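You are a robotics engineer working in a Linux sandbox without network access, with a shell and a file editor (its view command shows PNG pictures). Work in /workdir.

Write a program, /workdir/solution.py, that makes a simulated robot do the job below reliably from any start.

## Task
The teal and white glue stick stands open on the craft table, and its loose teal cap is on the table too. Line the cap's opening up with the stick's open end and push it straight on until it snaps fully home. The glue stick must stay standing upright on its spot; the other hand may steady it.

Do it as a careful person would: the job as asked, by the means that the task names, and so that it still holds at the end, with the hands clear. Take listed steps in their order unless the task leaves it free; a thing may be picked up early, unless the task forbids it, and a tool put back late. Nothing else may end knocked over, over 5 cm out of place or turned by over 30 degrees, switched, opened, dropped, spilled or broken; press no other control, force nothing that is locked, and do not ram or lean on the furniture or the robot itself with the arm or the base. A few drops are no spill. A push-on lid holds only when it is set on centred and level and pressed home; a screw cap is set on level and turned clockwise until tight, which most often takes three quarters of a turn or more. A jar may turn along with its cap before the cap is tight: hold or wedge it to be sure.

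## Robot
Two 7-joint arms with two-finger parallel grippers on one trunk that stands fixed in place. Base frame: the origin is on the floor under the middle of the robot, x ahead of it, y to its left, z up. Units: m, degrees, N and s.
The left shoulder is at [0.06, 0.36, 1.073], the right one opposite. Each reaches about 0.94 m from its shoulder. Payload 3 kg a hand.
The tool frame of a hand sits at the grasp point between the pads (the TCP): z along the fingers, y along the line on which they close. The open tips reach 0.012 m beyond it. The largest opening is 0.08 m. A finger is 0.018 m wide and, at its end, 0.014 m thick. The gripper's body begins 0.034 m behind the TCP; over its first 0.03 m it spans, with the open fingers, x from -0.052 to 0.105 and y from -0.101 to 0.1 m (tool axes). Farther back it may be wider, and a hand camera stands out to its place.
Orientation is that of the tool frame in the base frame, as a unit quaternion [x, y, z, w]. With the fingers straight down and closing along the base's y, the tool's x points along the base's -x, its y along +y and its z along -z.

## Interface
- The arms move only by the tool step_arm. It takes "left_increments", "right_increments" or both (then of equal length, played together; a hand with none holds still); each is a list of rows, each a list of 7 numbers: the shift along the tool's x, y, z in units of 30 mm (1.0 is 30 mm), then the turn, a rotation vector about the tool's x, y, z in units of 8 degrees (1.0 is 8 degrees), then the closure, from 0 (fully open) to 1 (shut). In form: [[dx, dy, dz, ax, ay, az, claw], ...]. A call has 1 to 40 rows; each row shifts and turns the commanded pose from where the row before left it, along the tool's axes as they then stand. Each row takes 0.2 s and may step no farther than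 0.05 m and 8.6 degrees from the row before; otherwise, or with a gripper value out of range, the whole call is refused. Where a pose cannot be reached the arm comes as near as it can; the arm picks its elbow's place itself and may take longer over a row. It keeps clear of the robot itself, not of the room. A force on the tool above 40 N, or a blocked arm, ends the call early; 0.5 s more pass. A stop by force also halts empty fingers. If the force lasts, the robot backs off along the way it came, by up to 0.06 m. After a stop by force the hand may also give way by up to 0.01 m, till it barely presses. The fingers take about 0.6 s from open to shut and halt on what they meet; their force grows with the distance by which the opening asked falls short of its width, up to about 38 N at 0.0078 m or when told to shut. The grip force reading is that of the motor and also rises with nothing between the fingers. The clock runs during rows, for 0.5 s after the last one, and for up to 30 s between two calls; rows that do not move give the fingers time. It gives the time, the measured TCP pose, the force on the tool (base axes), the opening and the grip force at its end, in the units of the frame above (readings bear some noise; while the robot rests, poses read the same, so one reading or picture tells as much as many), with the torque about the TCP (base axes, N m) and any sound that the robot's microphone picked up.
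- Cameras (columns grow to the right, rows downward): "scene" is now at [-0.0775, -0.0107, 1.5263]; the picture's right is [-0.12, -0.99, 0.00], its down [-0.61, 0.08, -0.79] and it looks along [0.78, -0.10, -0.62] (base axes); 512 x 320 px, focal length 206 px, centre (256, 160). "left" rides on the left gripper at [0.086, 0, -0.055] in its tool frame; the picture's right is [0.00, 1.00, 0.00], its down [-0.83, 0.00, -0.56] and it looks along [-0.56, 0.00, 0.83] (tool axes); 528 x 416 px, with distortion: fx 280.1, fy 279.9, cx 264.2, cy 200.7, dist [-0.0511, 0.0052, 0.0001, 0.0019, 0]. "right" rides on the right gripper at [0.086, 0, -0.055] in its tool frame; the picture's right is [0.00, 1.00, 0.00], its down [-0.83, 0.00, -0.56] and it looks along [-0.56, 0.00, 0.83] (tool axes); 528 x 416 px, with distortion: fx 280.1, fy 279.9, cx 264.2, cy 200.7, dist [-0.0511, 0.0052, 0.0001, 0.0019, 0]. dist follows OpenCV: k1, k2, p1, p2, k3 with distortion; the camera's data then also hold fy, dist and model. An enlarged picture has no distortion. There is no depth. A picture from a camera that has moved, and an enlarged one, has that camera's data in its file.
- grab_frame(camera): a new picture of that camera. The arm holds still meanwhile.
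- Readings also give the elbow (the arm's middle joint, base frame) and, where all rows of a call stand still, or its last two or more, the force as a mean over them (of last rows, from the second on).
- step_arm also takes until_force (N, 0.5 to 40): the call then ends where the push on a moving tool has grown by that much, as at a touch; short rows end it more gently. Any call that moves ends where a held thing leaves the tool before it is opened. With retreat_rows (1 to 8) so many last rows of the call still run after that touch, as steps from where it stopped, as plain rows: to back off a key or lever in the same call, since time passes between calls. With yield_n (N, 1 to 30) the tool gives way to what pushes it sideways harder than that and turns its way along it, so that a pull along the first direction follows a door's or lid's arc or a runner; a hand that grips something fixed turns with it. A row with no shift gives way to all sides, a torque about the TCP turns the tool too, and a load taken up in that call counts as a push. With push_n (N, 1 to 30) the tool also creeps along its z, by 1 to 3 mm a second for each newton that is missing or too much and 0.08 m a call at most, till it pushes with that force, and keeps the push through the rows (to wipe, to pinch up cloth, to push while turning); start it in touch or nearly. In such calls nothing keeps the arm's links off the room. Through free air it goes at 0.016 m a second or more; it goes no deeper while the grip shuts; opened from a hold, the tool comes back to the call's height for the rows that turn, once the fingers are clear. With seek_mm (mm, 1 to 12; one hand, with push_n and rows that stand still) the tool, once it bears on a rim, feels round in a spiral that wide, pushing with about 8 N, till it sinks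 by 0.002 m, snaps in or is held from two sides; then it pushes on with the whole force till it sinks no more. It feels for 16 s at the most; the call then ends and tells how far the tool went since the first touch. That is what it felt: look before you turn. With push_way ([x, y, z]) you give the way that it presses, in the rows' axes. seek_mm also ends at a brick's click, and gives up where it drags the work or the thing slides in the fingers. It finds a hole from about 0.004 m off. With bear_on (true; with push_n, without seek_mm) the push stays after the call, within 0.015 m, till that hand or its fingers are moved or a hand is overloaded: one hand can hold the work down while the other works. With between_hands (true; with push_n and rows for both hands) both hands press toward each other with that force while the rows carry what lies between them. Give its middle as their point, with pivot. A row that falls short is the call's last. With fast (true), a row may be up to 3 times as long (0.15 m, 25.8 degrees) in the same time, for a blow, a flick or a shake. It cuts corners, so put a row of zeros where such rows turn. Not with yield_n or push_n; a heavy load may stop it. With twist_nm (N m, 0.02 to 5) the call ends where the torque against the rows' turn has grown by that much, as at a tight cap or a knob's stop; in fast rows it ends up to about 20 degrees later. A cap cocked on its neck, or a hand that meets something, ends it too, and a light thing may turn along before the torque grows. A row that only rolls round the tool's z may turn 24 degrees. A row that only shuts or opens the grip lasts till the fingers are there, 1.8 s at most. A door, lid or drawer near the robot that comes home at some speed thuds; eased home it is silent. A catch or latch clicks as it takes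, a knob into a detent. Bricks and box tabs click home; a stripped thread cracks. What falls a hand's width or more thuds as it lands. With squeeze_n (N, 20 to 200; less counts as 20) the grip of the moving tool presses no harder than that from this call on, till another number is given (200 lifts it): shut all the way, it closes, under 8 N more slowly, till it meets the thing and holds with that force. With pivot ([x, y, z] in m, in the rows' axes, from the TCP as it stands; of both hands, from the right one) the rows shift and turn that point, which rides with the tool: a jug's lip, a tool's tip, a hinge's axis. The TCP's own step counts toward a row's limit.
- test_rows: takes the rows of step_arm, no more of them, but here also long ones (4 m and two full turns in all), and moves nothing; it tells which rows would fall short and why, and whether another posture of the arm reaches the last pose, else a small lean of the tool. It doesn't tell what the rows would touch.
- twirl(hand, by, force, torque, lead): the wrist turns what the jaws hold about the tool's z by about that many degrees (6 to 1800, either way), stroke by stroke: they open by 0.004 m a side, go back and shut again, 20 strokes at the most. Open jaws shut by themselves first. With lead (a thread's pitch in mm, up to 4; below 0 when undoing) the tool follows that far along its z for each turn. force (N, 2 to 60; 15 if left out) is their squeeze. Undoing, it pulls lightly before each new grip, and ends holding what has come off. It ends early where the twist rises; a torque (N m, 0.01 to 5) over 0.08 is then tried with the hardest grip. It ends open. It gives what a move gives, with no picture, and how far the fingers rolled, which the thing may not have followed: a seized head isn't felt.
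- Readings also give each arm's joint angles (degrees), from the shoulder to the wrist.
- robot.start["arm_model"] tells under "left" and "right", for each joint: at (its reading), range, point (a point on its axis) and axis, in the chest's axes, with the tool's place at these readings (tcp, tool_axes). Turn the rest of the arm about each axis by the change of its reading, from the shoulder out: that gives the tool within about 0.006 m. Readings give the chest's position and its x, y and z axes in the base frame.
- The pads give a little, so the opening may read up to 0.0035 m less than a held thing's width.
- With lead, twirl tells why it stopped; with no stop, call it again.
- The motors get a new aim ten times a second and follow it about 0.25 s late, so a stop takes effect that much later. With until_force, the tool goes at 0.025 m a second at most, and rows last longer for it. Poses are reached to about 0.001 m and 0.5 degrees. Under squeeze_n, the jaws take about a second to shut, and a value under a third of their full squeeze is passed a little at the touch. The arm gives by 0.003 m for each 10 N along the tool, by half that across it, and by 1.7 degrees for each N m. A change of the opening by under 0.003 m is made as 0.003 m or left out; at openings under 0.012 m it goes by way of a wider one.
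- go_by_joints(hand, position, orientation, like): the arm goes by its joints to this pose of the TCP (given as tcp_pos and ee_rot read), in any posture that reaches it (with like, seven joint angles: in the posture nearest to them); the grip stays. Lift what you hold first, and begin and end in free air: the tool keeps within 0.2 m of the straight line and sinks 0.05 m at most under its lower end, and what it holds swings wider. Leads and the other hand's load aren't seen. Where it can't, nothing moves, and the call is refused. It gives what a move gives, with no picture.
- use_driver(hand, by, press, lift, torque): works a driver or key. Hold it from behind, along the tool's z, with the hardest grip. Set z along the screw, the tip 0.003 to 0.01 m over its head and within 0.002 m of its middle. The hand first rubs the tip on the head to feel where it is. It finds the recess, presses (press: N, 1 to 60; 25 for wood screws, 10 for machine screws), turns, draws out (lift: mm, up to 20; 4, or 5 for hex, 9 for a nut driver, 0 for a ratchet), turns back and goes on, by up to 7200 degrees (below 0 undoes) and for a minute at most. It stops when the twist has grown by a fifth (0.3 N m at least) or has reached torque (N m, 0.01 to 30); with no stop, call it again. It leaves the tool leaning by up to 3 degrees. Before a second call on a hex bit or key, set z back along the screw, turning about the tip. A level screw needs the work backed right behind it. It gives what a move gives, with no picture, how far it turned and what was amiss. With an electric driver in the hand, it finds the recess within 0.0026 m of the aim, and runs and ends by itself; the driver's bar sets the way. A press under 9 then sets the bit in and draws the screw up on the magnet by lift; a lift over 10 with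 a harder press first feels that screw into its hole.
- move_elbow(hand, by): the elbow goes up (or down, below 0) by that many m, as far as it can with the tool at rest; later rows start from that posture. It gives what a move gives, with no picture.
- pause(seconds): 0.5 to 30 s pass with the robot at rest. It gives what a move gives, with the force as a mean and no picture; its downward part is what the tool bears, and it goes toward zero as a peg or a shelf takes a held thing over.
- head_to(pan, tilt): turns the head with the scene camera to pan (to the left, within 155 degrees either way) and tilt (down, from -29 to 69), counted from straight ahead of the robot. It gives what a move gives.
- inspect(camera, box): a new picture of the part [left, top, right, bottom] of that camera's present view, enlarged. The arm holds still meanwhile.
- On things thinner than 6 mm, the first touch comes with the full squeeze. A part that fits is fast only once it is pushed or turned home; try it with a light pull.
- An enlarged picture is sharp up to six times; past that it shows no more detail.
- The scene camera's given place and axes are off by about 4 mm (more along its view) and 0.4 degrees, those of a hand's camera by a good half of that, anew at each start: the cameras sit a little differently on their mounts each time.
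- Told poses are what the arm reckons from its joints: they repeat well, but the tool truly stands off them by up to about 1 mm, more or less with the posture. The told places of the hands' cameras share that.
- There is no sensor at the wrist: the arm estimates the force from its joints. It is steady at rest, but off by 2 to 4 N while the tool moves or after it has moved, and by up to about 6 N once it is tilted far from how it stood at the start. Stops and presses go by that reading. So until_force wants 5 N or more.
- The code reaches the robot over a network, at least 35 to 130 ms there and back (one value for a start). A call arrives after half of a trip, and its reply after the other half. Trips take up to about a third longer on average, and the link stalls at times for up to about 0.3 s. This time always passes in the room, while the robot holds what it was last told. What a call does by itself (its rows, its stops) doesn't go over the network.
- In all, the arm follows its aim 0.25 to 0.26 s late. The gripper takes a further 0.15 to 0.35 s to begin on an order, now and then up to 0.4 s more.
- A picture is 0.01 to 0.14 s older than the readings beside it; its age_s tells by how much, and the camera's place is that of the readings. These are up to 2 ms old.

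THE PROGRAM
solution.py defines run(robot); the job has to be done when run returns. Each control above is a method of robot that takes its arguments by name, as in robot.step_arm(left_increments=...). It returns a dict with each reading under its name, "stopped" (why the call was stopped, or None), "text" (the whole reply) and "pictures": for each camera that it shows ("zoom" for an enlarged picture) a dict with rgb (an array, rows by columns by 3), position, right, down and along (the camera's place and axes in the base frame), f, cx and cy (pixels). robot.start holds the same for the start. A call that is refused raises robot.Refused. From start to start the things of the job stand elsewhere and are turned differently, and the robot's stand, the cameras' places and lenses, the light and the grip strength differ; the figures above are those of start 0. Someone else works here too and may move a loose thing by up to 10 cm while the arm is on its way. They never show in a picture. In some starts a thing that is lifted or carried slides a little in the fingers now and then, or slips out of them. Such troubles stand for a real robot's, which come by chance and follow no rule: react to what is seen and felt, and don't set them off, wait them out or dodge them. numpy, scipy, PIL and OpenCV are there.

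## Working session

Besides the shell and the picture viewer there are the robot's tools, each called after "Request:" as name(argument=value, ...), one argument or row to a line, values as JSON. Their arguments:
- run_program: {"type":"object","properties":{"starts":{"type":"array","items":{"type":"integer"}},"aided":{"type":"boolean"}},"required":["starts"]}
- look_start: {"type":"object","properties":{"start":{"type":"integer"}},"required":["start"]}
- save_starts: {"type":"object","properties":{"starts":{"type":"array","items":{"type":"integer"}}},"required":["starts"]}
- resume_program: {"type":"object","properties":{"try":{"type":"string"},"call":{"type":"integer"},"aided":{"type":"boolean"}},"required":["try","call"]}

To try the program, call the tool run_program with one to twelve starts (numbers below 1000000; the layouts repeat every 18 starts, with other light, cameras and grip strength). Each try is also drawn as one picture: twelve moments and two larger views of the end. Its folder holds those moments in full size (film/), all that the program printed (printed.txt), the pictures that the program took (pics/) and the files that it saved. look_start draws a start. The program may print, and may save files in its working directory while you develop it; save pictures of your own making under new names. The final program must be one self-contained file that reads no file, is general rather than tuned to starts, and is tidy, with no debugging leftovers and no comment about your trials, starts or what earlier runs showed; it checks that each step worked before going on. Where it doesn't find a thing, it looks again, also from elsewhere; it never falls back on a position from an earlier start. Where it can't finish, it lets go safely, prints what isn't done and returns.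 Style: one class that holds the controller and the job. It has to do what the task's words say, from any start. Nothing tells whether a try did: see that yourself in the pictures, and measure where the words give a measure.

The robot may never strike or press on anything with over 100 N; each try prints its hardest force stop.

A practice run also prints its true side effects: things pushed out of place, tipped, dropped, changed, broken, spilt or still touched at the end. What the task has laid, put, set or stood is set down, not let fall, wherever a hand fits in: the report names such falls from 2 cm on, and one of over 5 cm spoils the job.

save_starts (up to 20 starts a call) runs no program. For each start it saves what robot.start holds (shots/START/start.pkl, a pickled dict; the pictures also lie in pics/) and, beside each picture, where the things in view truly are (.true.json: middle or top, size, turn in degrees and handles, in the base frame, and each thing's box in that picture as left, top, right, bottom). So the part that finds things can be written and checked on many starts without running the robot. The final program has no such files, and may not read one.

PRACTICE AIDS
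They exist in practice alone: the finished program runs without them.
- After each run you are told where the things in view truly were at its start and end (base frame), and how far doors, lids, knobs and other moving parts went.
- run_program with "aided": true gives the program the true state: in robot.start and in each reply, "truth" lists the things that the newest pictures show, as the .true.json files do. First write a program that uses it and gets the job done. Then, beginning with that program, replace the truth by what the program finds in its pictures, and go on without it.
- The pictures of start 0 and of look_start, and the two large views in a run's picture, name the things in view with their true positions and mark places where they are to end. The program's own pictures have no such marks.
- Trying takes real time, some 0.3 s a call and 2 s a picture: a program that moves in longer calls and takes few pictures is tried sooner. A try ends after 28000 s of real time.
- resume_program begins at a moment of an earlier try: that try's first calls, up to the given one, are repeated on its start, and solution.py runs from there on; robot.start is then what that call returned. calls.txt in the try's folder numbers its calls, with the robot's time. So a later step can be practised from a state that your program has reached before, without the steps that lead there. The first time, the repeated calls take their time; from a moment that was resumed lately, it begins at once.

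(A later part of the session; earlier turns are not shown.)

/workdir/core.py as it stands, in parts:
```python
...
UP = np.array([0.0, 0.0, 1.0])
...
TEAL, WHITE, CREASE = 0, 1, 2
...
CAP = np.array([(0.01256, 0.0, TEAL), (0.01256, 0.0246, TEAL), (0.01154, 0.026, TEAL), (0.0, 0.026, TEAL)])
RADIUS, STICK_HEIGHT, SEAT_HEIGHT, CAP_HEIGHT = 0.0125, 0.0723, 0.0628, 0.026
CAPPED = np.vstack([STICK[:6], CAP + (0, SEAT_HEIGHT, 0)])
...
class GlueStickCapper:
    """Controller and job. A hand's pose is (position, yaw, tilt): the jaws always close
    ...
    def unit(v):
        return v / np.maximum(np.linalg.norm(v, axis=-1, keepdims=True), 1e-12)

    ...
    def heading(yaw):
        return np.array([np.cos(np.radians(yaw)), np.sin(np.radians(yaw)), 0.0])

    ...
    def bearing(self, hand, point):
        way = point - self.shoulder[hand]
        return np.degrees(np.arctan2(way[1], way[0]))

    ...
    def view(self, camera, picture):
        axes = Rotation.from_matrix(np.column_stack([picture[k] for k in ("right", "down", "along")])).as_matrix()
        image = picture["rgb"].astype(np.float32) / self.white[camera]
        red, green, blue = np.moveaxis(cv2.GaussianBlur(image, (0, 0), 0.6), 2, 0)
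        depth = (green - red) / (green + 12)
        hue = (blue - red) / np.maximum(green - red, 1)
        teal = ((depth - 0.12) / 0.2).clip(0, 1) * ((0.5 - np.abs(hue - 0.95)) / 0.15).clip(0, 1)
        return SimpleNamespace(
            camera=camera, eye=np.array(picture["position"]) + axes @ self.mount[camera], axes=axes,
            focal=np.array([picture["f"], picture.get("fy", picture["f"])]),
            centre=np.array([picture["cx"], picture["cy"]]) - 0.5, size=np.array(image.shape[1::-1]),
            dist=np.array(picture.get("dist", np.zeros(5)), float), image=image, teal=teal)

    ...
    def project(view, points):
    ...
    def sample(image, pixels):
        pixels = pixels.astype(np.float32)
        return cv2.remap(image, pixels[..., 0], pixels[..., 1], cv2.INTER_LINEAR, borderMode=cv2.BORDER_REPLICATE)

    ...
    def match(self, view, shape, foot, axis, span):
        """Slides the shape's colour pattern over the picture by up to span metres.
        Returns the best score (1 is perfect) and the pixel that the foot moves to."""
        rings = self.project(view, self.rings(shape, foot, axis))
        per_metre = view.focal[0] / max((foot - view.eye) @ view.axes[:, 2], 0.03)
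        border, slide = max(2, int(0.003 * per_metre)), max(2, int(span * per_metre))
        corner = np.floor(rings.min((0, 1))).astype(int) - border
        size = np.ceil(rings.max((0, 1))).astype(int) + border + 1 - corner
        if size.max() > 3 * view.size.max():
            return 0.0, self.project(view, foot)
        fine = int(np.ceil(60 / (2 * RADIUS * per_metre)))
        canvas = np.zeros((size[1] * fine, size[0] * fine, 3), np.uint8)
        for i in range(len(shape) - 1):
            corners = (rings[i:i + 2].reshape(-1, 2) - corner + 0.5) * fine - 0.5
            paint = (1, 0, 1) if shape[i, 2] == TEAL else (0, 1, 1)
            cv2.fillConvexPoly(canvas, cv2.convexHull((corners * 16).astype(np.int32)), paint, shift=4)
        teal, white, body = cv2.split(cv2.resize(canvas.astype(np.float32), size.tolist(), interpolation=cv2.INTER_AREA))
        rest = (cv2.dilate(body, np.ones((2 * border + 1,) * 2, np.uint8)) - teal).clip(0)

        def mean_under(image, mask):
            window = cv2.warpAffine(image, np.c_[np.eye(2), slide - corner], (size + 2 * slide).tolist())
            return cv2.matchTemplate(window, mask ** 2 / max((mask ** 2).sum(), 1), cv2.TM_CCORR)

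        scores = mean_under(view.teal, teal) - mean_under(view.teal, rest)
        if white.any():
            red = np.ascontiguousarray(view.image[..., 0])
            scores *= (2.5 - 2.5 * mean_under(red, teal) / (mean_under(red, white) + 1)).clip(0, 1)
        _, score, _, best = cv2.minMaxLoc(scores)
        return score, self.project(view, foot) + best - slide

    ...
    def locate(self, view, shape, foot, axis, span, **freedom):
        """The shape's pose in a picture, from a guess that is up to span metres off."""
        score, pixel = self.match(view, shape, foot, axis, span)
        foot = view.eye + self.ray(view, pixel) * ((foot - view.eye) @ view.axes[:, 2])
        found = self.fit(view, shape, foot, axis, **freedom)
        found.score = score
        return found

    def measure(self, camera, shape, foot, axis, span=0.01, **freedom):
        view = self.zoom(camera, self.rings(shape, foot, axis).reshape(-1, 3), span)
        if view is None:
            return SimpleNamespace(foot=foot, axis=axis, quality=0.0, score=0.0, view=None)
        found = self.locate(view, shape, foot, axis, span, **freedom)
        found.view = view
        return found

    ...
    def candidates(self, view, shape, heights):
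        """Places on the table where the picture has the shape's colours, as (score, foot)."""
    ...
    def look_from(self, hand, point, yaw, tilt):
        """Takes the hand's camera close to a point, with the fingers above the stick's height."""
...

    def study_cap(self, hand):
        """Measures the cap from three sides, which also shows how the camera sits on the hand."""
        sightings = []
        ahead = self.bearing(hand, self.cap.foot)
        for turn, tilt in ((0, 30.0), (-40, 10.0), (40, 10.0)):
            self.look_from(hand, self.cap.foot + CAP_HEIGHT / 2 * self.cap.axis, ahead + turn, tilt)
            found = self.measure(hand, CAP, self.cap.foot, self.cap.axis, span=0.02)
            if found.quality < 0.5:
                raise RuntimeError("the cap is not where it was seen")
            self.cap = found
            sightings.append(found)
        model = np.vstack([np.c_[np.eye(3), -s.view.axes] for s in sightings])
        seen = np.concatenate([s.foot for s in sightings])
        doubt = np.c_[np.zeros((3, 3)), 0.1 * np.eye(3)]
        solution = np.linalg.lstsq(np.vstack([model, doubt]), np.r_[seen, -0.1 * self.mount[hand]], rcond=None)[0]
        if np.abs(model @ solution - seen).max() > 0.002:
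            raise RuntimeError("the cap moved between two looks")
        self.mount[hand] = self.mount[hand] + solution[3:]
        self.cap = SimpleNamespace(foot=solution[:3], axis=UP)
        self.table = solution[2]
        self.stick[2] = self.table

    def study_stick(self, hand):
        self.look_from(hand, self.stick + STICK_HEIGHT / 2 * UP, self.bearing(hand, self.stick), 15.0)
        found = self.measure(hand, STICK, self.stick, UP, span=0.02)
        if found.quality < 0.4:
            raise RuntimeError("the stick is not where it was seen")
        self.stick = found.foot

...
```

View /workdir/pics/a.png

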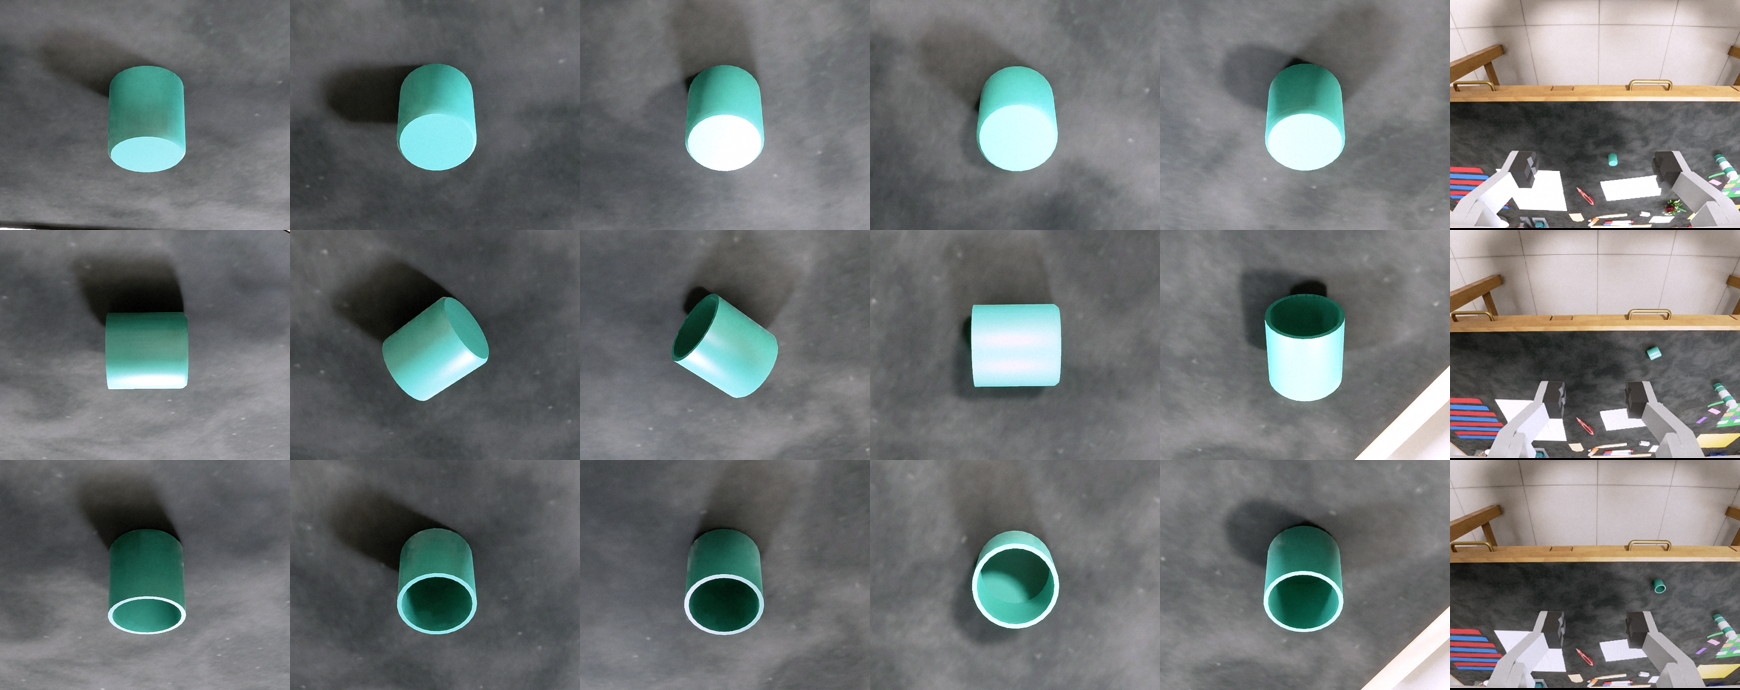

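View /workdir/runs/008_start7/film.png

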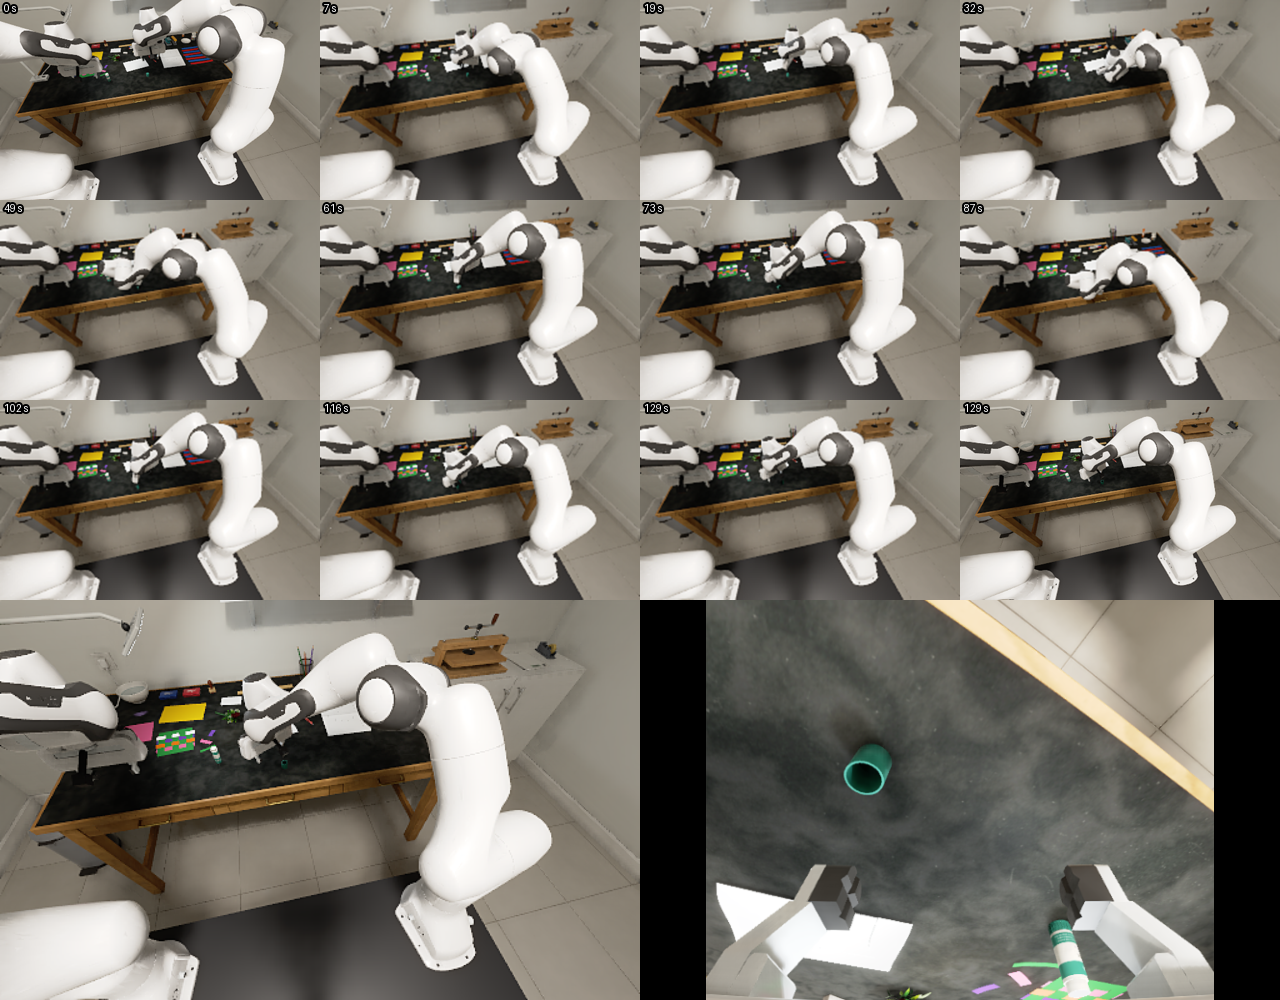

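```bash
cd /workdir && python3 - <<'EOF'
s=open('core.py').read()
a=s.index('    def study_cap'); b=s.index('    def study_stick')
s=s[:a]+'''    def hollowness(self, view, centre, axis):
        """How much darker an end of the cap is inside than at its edge (0 for the closed end)."""
        rings = self.rings(np.array([(0.0113, 0), (0.0117, 0), (0.0121, 0), (0.0075, 0), (0.009, 0)]), centre, axis)
        light = self.sample(view.image, self.project(view, rings)).mean(2)
        return 1 - np.median(light[3:].mean(0) / (light[:3].max(0) + 1))

    def read_pose(self, views, middle):
        """The cap as each view shows it, whether it stands, lies or is upside down."""
        def fits(axis):
            lean = 0.004 if axis[2] else 0.15
            return [self.locate(view, CAP, middle - CAP_HEIGHT / 2 * axis, axis, 0.02, lean=lean) for view in views]

        def quality(found):
            return np.mean([one.quality for one in found])

        best = fits(UP)
        if quality(best) < 0.75:
            best = max([best] + [fits(self.heading(yaw)) for yaw in range(0, 180, 20)], key=quality)
        facing = [one.axis @ self.unit(view.eye - middle) for one, view in zip(best, views)]
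        index = np.argmax(np.abs(facing))
        near_end = best[index].foot + CAP_HEIGHT * best[index].axis * (facing[index] > 0)
        flip = (self.hollowness(views[index], near_end, best[index].axis) > 0.25) == (facing[index] > 0)
        axis = self.unit(np.mean([one.axis for one in best], 0) * [1, 1, 0]) if best[0].axis[2] < 0.7 else UP
        return best if axis is UP and not flip else fits(-axis if flip else axis)

    def study_cap(self, hand):
        """Measures the cap from three sides, which also shows how the camera sits on the hand."""
        middle = self.cap.foot + CAP_HEIGHT / 2 * self.cap.axis
        ahead, views = self.bearing(hand, middle), []
        for turn, tilt in ((0, 30.0), (-40, 10.0), (40, 10.0)):
            self.look_from(hand, middle, ahead + turn, tilt)
            found = self.measure(hand, CAP, middle - CAP_HEIGHT / 2 * UP, UP, span=0.02)
            if found.score < 0.3:
                raise RuntimeError("the cap is not where it was seen")
            views.append(found.view)
        sightings = self.read_pose(views, middle)
        model = np.vstack([np.c_[np.eye(3), -view.axes] for view in views])
        seen = np.concatenate([one.foot for one in sightings])
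        doubt = np.c_[np.zeros((3, 3)), 0.1 * np.eye(3)]
        solution = np.linalg.lstsq(np.vstack([model, doubt]), np.r_[seen, -0.1 * self.mount[hand]], rcond=None)[0]
        if min(one.quality for one in sightings) < 0.35 or np.abs(model @ solution - seen).max() > 0.003:
            raise RuntimeError("the looks at the cap do not agree")
        self.mount[hand] = self.mount[hand] + solution[3:]
        self.cap = SimpleNamespace(foot=solution[:3], axis=self.unit(np.mean([one.axis for one in sightings], 0)))
        if self.cap.axis[2] > 0.9:
            self.table = self.stick[2] = solution[2]

'''+s[b:]
open('core.py','w').write(s)
EOF
cat > dev_pose.py <<'EOF'
import pickle,numpy as np,time,itertools
from core import *
for s in (7,17):
    d=pickle.load(open(f'runs/008_start{s}/views.pkl','rb'))
    g=GlueStickCapper(SimpleNamespace(start=pickle.load(open(f'shots/{s}/start.pkl','rb'))))
    oh=g.hollowness
    def hh(*a):
        r=oh(*a); print('    hollow',round(r,2)); return r
    g.hollowness=hh
    for tag in ('up','lying','down'):
        V=[(t,v) for k,t,v in d if k==tag]
        if not V: continue
        mid=np.array(V[0][0]['centre'])
        w=[v for k,t,v in d if k==tag+' wide'][0]
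        print(s,tag,'wide',[(round(a,2),((p-mid)*1000).round()[:2]) for a,p in g.candidates(w,CAP,(0.013,)) if a>0.3], 'zoom score',[round(g.match(v,CAP,mid-0.013*UP,UP,0.02)[0],2) for t,v in V])
        for idx in ((0,1,2),(0,3,4),(1,3,4)):
            t=time.time(); F=g.read_pose([V[i][1] for i in idx],mid+[0.005,-0.004,0])
            print('  ',idx,round(time.time()-t,1),[(round(f.quality,2),((f.foot+0.013*f.axis-mid)*1000).round(1).tolist(),f.axis.round(2).tolist()) for f in F])
EOF
python3 dev_pose.py | sed 's/np.float64//g'
```

```text
7 up wide [(0.69, array([-0.,  0.])), (0.57, array([  4., 321.])), (0.58, array([  7., 323.])), (0.35, array([ 57., 373.]))] zoom score [0.94, 0.94, 0.52, 0.44, 0.52]
    hollow -0.0
   (0, 1, 2) 0.1 [((0.99), [0.7, 0.0, 0.9], [-0.0, 0.0, 1.0]), ((0.97), [0.2, 0.0, 1.1], [-0.0, 0.0, 1.0]), ((0.85), [0.2, -0.1, 1.2], [-0.0, -0.0, 1.0])]
    hollow 0.0
   (0, 3, 4) 0.1 [((0.99), [0.7, 0.0, 0.9], [-0.0, 0.0, 1.0]), ((0.95), [0.6, -0.0, 0.8], [-0.0, 0.0, 1.0]), ((0.86), [0.6, -0.0, 1.2], [-0.0, -0.0, 1.0])]
    hollow 0.0
   (1, 3, 4) 0.1 [((0.97), [0.2, 0.0, 1.1], [-0.0, 0.0, 1.0]), ((0.95), [0.6, -0.0, 0.8], [-0.0, 0.0, 1.0]), ((0.86), [0.6, -0.0, 1.2], [-0.0, -0.0, 1.0])]
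7 lying wide [(0.32, array([0., 3.])), (0.57, array([139., 229.])), (0.58, array([139., 229.])), (0.34, array([190., 280.]))] zoom score [0.52, 0.54, 0.54, 0.21, 0.4]
    hollow 0.01
   (0, 1, 2) 0.9 [((0.82), [0.4, 0.1, 0.8], [-0.53, 0.85, -0.0]), ((1.0), [-0.0, 0.1, 0.9], [-0.53, 0.85, -0.0]), ((0.96), [0.2, 0.2, 1.5], [-0.53, 0.85, 0.0])]
    hollow 0.56
   (0, 3, 4) 0.9 [((0.82), [0.4, 0.1, 0.8], [-0.53, 0.85, -0.0]), ((0.2), [-14.6, -8.7, 4.0], [-0.47, 0.88, -0.05]), ((0.89), [0.3, 0.0, 1.1], [-0.52, 0.85, -0.01])]
    hollow 0.56
   (1, 3, 4) 1.0 [((1.0), [-0.0, 0.1, 0.9], [-0.53, 0.85, -0.0]), ((0.2), [-14.6, -8.7, 4.0], [-0.47, 0.88, -0.05]), ((0.89), [0.3, 0.0, 1.1], [-0.52, 0.85, -0.01])]
7 down wide [(0.84, array([1., 1.])), (0.57, array([133., 217.])), (0.58, array([135., 219.])), (0.35, array([186., 271.]))] zoom score [0.91, 0.92, 0.88, 0.81, 0.89]
    hollow 0.86
   (0, 1, 2) 0.2 [((0.81), [3.5, 1.6, -1.5], [-0.0, -0.0, -1.0]), ((0.99), [0.8, 0.2, 1.1], [-0.0, -0.0, -1.0]), ((0.62), [1.6, 2.8, -3.3], [0.0, 0.0, -1.0])]
    hollow 0.68
   (0, 3, 4) 0.9 [((0.81), [3.5, 1.6, -1.5], [-0.0, -0.0, -1.0]), ((0.44), [1.4, 0.7, -5.6], [0.0, 0.0, -1.0]), ((0.47), [0.5, 1.6, -2.1], [-0.0, 0.0, -1.0])]
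    hollow 0.68
   (1, 3, 4) 0.9 [((0.99), [0.8, 0.2, 1.1], [-0.0, -0.0, -1.0]), ((0.44), [1.4, 0.7, -5.6], [0.0, 0.0, -1.0]), ((0.47), [0.5, 1.6, -2.1], [-0.0, 0.0, -1.0])]
17 up wide [(0.66, array([ 1., -0.])), (0.57, array([ 99., 313.])), (0.57, array([ 96., 310.])), (0.35, array([161., 374.]))] zoom score [0.94, 0.94, 0.53, 0.46, 0.56]
    hollow -0.01
   (0, 1, 2) 0.1 [((0.98), [0.1, 0.2, 0.5], [-0.0, -0.0, 1.0]), ((0.96), [-0.1, 0.1, 0.4], [-0.0, -0.0, 1.0]), ((0.84), [0.0, 0.4, 0.4], [0.0, -0.0, 1.0])]
    hollow 0.0
   (0, 3, 4) 0.1 [((0.98), [0.1, 0.2, 0.5], [-0.0, -0.0, 1.0]), ((0.89), [0.3, 0.2, 0.8], [-0.0, -0.0, 1.0]), ((0.95), [0.0, 0.3, 0.5], [0.0, -0.0, 1.0])]
    hollow 0.0
   (1, 3, 4) 0.1 [((0.96), [-0.1, 0.1, 0.4], [-0.0, -0.0, 1.0]), ((0.89), [0.3, 0.2, 0.8], [-0.0, -0.0, 1.0]), ((0.95), [0.0, 0.3, 0.5], [0.0, -0.0, 1.0])]
17 lying wide [(0.35, array([0., 3.])), (0.58, array([223., 271.])), (0.57, array([219., 267.])), (0.35, array([284., 330.]))] zoom score [0.53, 0.56, 0.56, 0.24, 0.51]
    hollow 0.01
   (0, 1, 2) 0.8 [((0.96), [-0.1, 0.1, 0.2], [-0.55, 0.84, 0.0]), ((1.0), [-0.3, 0.5, 0.1], [-0.55, 0.83, -0.0]), ((0.95), [-0.2, 0.3, 0.5], [-0.55, 0.83, 0.01])]
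    hollow 0.59
   (0, 3, 4) 0.7 [((0.97), [-0.1, 0.1, 0.2], [-0.55, 0.84, 0.0]), ((0.98), [-0.2, 0.4, 0.6], [-0.55, 0.83, 0.0]), ((1.0), [-0.2, 0.0, 0.4], [-0.55, 0.84, -0.01])]
    hollow 0.59
   (1, 3, 4) 0.8 [((1.0), [-0.3, 0.5, 0.1], [-0.55, 0.83, -0.0]), ((0.98), [-0.2, 0.4, 0.6], [-0.55, 0.83, 0.0]), ((1.0), [-0.2, 0.0, 0.4], [-0.55, 0.84, -0.01])]
```

```bash
cd /workdir && python3 - <<'EOF'
s=open('core.py').read()
s=s.replace('''RADIUS, STICK_HEIGHT,''','''UPTURNED_CAP = np.array([(0.01154, 0.0, TEAL), (0.01256, 0.0014, TEAL), (0.01256, 0.026, WHITE),
                         (0.011, 0.026, TEAL), (0.0, 0.026, TEAL)])
RADIUS, STICK_HEIGHT,''',1)
s=s.replace('''        """The shape's pose in a picture, from a guess that is up to span metres off."""
''','''        """The shape's pose in a picture, from a guess that is up to span metres off."""
        if shape is CAP and axis[2] < -0.7:
            found = self.locate(view, UPTURNED_CAP, foot + CAP_HEIGHT * axis, -axis, span, **freedom)
            found.foot, found.axis = found.foot + CAP_HEIGHT * found.axis, -found.axis
            return found
''')
s=s.replace('''            dist=np.array(picture.get("dist", np.zeros(5)), float), image=image, teal=teal)''','''            dist=np.array(picture.get("dist", np.zeros(5)), float), image=image, teal=teal,
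            glare=((np.minimum(green, blue) - 150) / 40).clip(0, 1) * (1 - teal))''')
s=s.replace('''        scores = mean_under(view.teal, teal) - mean_under(view.teal, rest)
        if white.any():
            red = np.ascontiguousarray(view.image[..., 0])
            scores *= (2.5 - 2.5 * mean_under(red, teal) / (mean_under(red, white) + 1)).clip(0, 1)
''','''        inside = mean_under(view.teal, teal)
        scores = inside - mean_under(view.teal, rest)
        if white.any():
            red = np.ascontiguousarray(view.image[..., 0])
            scores *= (2.5 - 2.5 * mean_under(red, teal) / (mean_under(red, white) + 1)).clip(0, 1)
        else:
            scores += (5 * inside).clip(0, 1) * (0.7 * mean_under(view.glare, teal) - 0.3 * mean_under(view.glare, rest))
''')
open('core.py','w').write(s)
EOF
python3 dev_pose.py | sed 's/np.float64//g'; python3 dev_det.py
```

```text
 0 | S  0.82( 1)/0.17  0.78( 6)/0.31  0.53(16)/0.62 | C  0.59( 0)/0.12  0.72( 5)/0.00  0.63( 5)/0.15
 1 | S  0.72( 2)/0.19  0.79( 3)/0.30  0.47( 6)/0.64 | C  0.63( 2)/0.00  0.63( 3)/0.00  0.58(12)/0.20
 2 | S  0.79( 2)/0.17  0.00(17)/0.05  0.39( 2)/0.32 | C  0.61( 2)/0.15  0.71( 4)/0.00  0.51(19)/0.41
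 3 | S  0.69( 2)/0.21  0.81( 6)/0.39  0.33( 7)/0.38 | C  0.00( 0)/0.12  0.66( 4)/0.00  0.82(10)/0.33
 4 | S  0.78( 4)/0.18  0.70( 3)/0.16  0.43(10)/0.63 | C  0.69( 3)/0.11  0.62( 2)/0.00  0.49(13)/0.16
 5 | S  0.78( 2)/0.17  0.77( 4)/0.36  0.42(13)/0.24 | C  0.62( 1)/0.00  0.75( 5)/0.00  0.62( 6)/0.31
 6 | S  0.75( 1)/0.20  0.79( 4)/0.22  0.64(11)/0.35 | C  0.66( 2)/0.13  0.61( 4)/0.20  0.55( 7)/0.46
 7 | S  0.81( 7)/0.14  0.52( 2)/0.13  0.67(11)/0.53 | C  0.63( 9)/0.00  0.65( 0)/0.00  0.56(20)/0.16
 8 | S  0.73( 8)/0.21  0.83( 5)/0.24  0.44( 8)/0.37 | C  0.57( 8)/0.15  0.76( 3)/0.00  0.49(14)/0.39
 9 | S  0.79( 5)/0.20  0.77( 5)/0.18  0.39(14)/0.38 | C  0.52(12)/0.15  0.57( 4)/0.00  0.48(17)/0.35
10 | S  0.73( 5)/0.19  0.15(24)/0.37  0.48(11)/0.63 | C  0.55( 5)/0.14  0.60( 3)/0.15  0.54(12)/0.21
11 | S  0.76( 0)/0.19  0.79( 1)/0.31  0.55(13)/0.54 | C  0.63( 0)/0.08  0.77( 1)/0.00  0.56( 3)/0.32
12 | S  0.82( 5)/0.20  0.79( 0)/0.27  0.39( 9)/0.39 | C  0.00( 0)/0.59  0.00( 0)/0.65  0.00( 0)/0.48
13 | S  0.81( 6)/0.19  0.68( 7)/0.19  0.63( 4)/0.59 | C  0.00( 0)/0.10  0.54( 4)/0.09  0.52(13)/0.32
14 | S  0.69( 0)/0.21  0.17( 3)/0.35  0.36( 7)/0.66 | C  0.59( 3)/0.13  0.58( 5)/0.15  0.53( 4)/0.28
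15 | S  0.14(23)/0.32  0.78( 4)/0.41  0.55( 9)/0.52 | C  0.53( 1)/0.00  0.79( 4)/0.00  0.50(24)/0.28
16 | S  0.68( 3)/0.17  0.00(17)/0.05  0.55(10)/0.40 | C  0.64( 1)/0.23  0.66( 4)/0.00  0.61(22)/0.35
17 | S  0.80( 1)/0.21  0.05(11)/0.09  0.34(18)/0.35 | C  0.59( 0)/0.08  0.57( 3)/0.00  0.50( 3)/0.00Traceback (most recent call last):
  File "/workdir/dev_pose.py", line 15, in <module>
    print(s,tag,'wide',[(round(a,2),((p-mid)*1000).round()[:2]) for a,p in g.candidates(w,CAP,(0.013,)) if a>0.3], 'zoom score',[round(g.match(v,CAP,mid-0.013*UP,UP,0.02)[0],2) for t,v in V])
                                                                           ~~~~~~~~~~~~^^^^^^^^^^^^^^^^
  File "/workdir/core.py", line 457, in candidates
    score, pixel = self.match(view, shape, point - height * UP, UP, 0.01)
                   ~~~~~~~~~~^^^^^^^^^^^^^^^^^^^^^^^^^^^^^^^^^^^^^^^^^^^^
  File "/workdir/core.py", line 311, in match
    scores += (5 * inside).clip(0, 1) * (0.7 * mean_under(view.glare, teal) - 0.3 * mean_under(view.glare, rest))
                                                          ^^^^^^^^^^
AttributeError: 'types.SimpleNamespace' object has no attribute 'glare'
```

```bash
cd /workdir && sed -i "s|^    oh=g.hollowness|    for _,_,v in d:\n        b=cv2.GaussianBlur(v.image,(0,0),0.6); v.glare=((b[...,1:].min(2)-150)/40).clip(0,1)*(1-v.teal)\n    oh=g.hollowness|" dev_pose.py && python3 dev_pose.py | sed 's/np.float64//g'
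```

```text
7 up wide [(0.7, array([2., 0.])), (0.73, array([  9., 325.])), (0.73, array([  9., 326.])), (0.59, array([ 54., 372.]))] zoom score [0.97, 0.94, 0.83, 0.81, 0.83]
    hollow -0.0
   (0, 1, 2) 0.1 [((0.99), [0.7, 0.0, 0.9], [-0.0, 0.0, 1.0]), ((0.97), [0.2, 0.0, 1.1], [-0.0, 0.0, 1.0]), ((0.85), [0.2, -0.1, 1.2], [-0.0, -0.0, 1.0])]
    hollow 0.0
   (0, 3, 4) 0.1 [((0.99), [0.7, 0.0, 0.9], [-0.0, 0.0, 1.0]), ((0.95), [0.6, -0.0, 0.8], [-0.0, 0.0, 1.0]), ((0.86), [0.6, -0.0, 1.2], [-0.0, -0.0, 1.0])]
    hollow 0.0
   (1, 3, 4) 0.1 [((0.97), [0.2, 0.0, 1.1], [-0.0, 0.0, 1.0]), ((0.95), [0.6, -0.0, 0.8], [-0.0, 0.0, 1.0]), ((0.86), [0.6, -0.0, 1.2], [-0.0, -0.0, 1.0])]
7 lying wide [(0.53, array([0., 3.])), (0.72, array([142., 232.])), (0.73, array([142., 233.])), (0.59, array([187., 278.]))] zoom score [0.61, 0.58, 0.59, 0.53, 0.69]
    hollow 0.01
   (0, 1, 2) 1.0 [((0.82), [0.4, 0.1, 0.8], [-0.53, 0.85, -0.0]), ((1.0), [-0.0, 0.1, 0.9], [-0.53, 0.85, -0.0]), ((0.96), [0.2, 0.2, 1.5], [-0.53, 0.85, 0.0])]
    hollow 0.56
   (0, 3, 4) 1.0 [((0.82), [0.4, 0.1, 0.8], [-0.53, 0.85, -0.0]), ((0.9), [0.0, -0.1, 1.1], [-0.53, 0.85, -0.0]), ((0.89), [0.3, 0.0, 1.1], [-0.52, 0.85, -0.01])]
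    hollow 0.56
   (1, 3, 4) 1.1 [((1.0), [-0.0, 0.1, 0.9], [-0.53, 0.85, -0.0]), ((0.9), [0.0, -0.1, 1.1], [-0.53, 0.85, -0.0]), ((0.89), [0.3, 0.0, 1.1], [-0.52, 0.85, -0.01])]
7 down wide [(0.85, array([1., 1.])), (0.7, array([138., 222.])), (0.71, array([138., 222.])), (0.6, array([183., 269.]))] zoom score [0.96, 0.93, 0.93, 0.89, 0.93]
    hollow 0.86
   (0, 1, 2) 0.2 [((0.92), [0.8, -0.0, 0.9], [0.0, 0.0, -1.0]), ((0.64), [0.8, 0.2, 1.2], [0.0, -0.0, -1.0]), ((0.95), [0.9, 0.2, 1.2], [0.0, 0.0, -1.0])]
    hollow 0.68
   (0, 3, 4) 1.1 [((0.92), [0.8, -0.0, 0.9], [0.0, 0.0, -1.0]), ((0.89), [0.9, 0.3, 1.4], [0.0, 0.0, -1.0]), ((1.0), [1.3, 0.1, 1.2], [0.0, 0.0, -1.0])]
    hollow 0.68
   (1, 3, 4) 1.1 [((0.64), [0.8, 0.2, 1.2], [0.0, -0.0, -1.0]), ((0.89), [0.9, 0.3, 1.4], [0.0, 0.0, -1.0]), ((1.0), [1.3, 0.1, 1.2], [0.0, 0.0, -1.0])]
17 up wide [(0.67, array([3., 0.])), (0.71, array([ 99., 313.])), (0.71, array([ 99., 314.])), (0.59, array([154., 368.]))] zoom score [0.96, 0.94, 0.84, 0.8, 0.84]
    hollow -0.01
   (0, 1, 2) 0.1 [((0.98), [0.1, 0.2, 0.5], [-0.0, -0.0, 1.0]), ((0.96), [-0.1, 0.1, 0.4], [-0.0, -0.0, 1.0]), ((0.84), [0.0, 0.4, 0.4], [0.0, -0.0, 1.0])]
    hollow 0.0
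   (0, 3, 4) 0.1 [((0.98), [0.1, 0.2, 0.5], [-0.0, -0.0, 1.0]), ((0.89), [0.3, 0.2, 0.8], [-0.0, -0.0, 1.0]), ((0.95), [0.0, 0.3, 0.5], [0.0, -0.0, 1.0])]
    hollow 0.0
   (1, 3, 4) 0.1 [((0.96), [-0.1, 0.1, 0.4], [-0.0, -0.0, 1.0]), ((0.89), [0.3, 0.2, 0.8], [-0.0, -0.0, 1.0]), ((0.95), [0.0, 0.3, 0.5], [0.0, -0.0, 1.0])]
17 lying wide [(0.55, array([0., 3.])), (0.71, array([223., 271.])), (0.71, array([225., 272.])), (0.6, array([277., 324.]))] zoom score [0.61, 0.59, 0.59, 0.53, 0.74]
    hollow 0.01
   (0, 1, 2) 1.0 [((0.95), [-0.0, 0.1, 0.2], [-0.55, 0.84, 0.0]), ((1.0), [-0.3, 0.5, 0.1], [-0.55, 0.83, -0.0]), ((0.95), [-0.2, 0.3, 0.5], [-0.55, 0.83, 0.01])]
    hollow 0.59
   (0, 3, 4) 1.0 [((0.97), [-0.1, 0.1, 0.2], [-0.55, 0.84, 0.0]), ((0.98), [-0.2, 0.4, 0.6], [-0.55, 0.83, 0.0]), ((1.0), [-0.2, 0.0, 0.4], [-0.55, 0.84, -0.01])]
    hollow 0.59
   (1, 3, 4) 1.0 [((1.0), [-0.3, 0.5, 0.1], [-0.55, 0.83, -0.0]), ((0.98), [-0.2, 0.4, 0.6], [-0.55, 0.83, 0.0]), ((1.0), [-0.2, 0.0, 0.4], [-0.55, 0.84, -0.01])]
```

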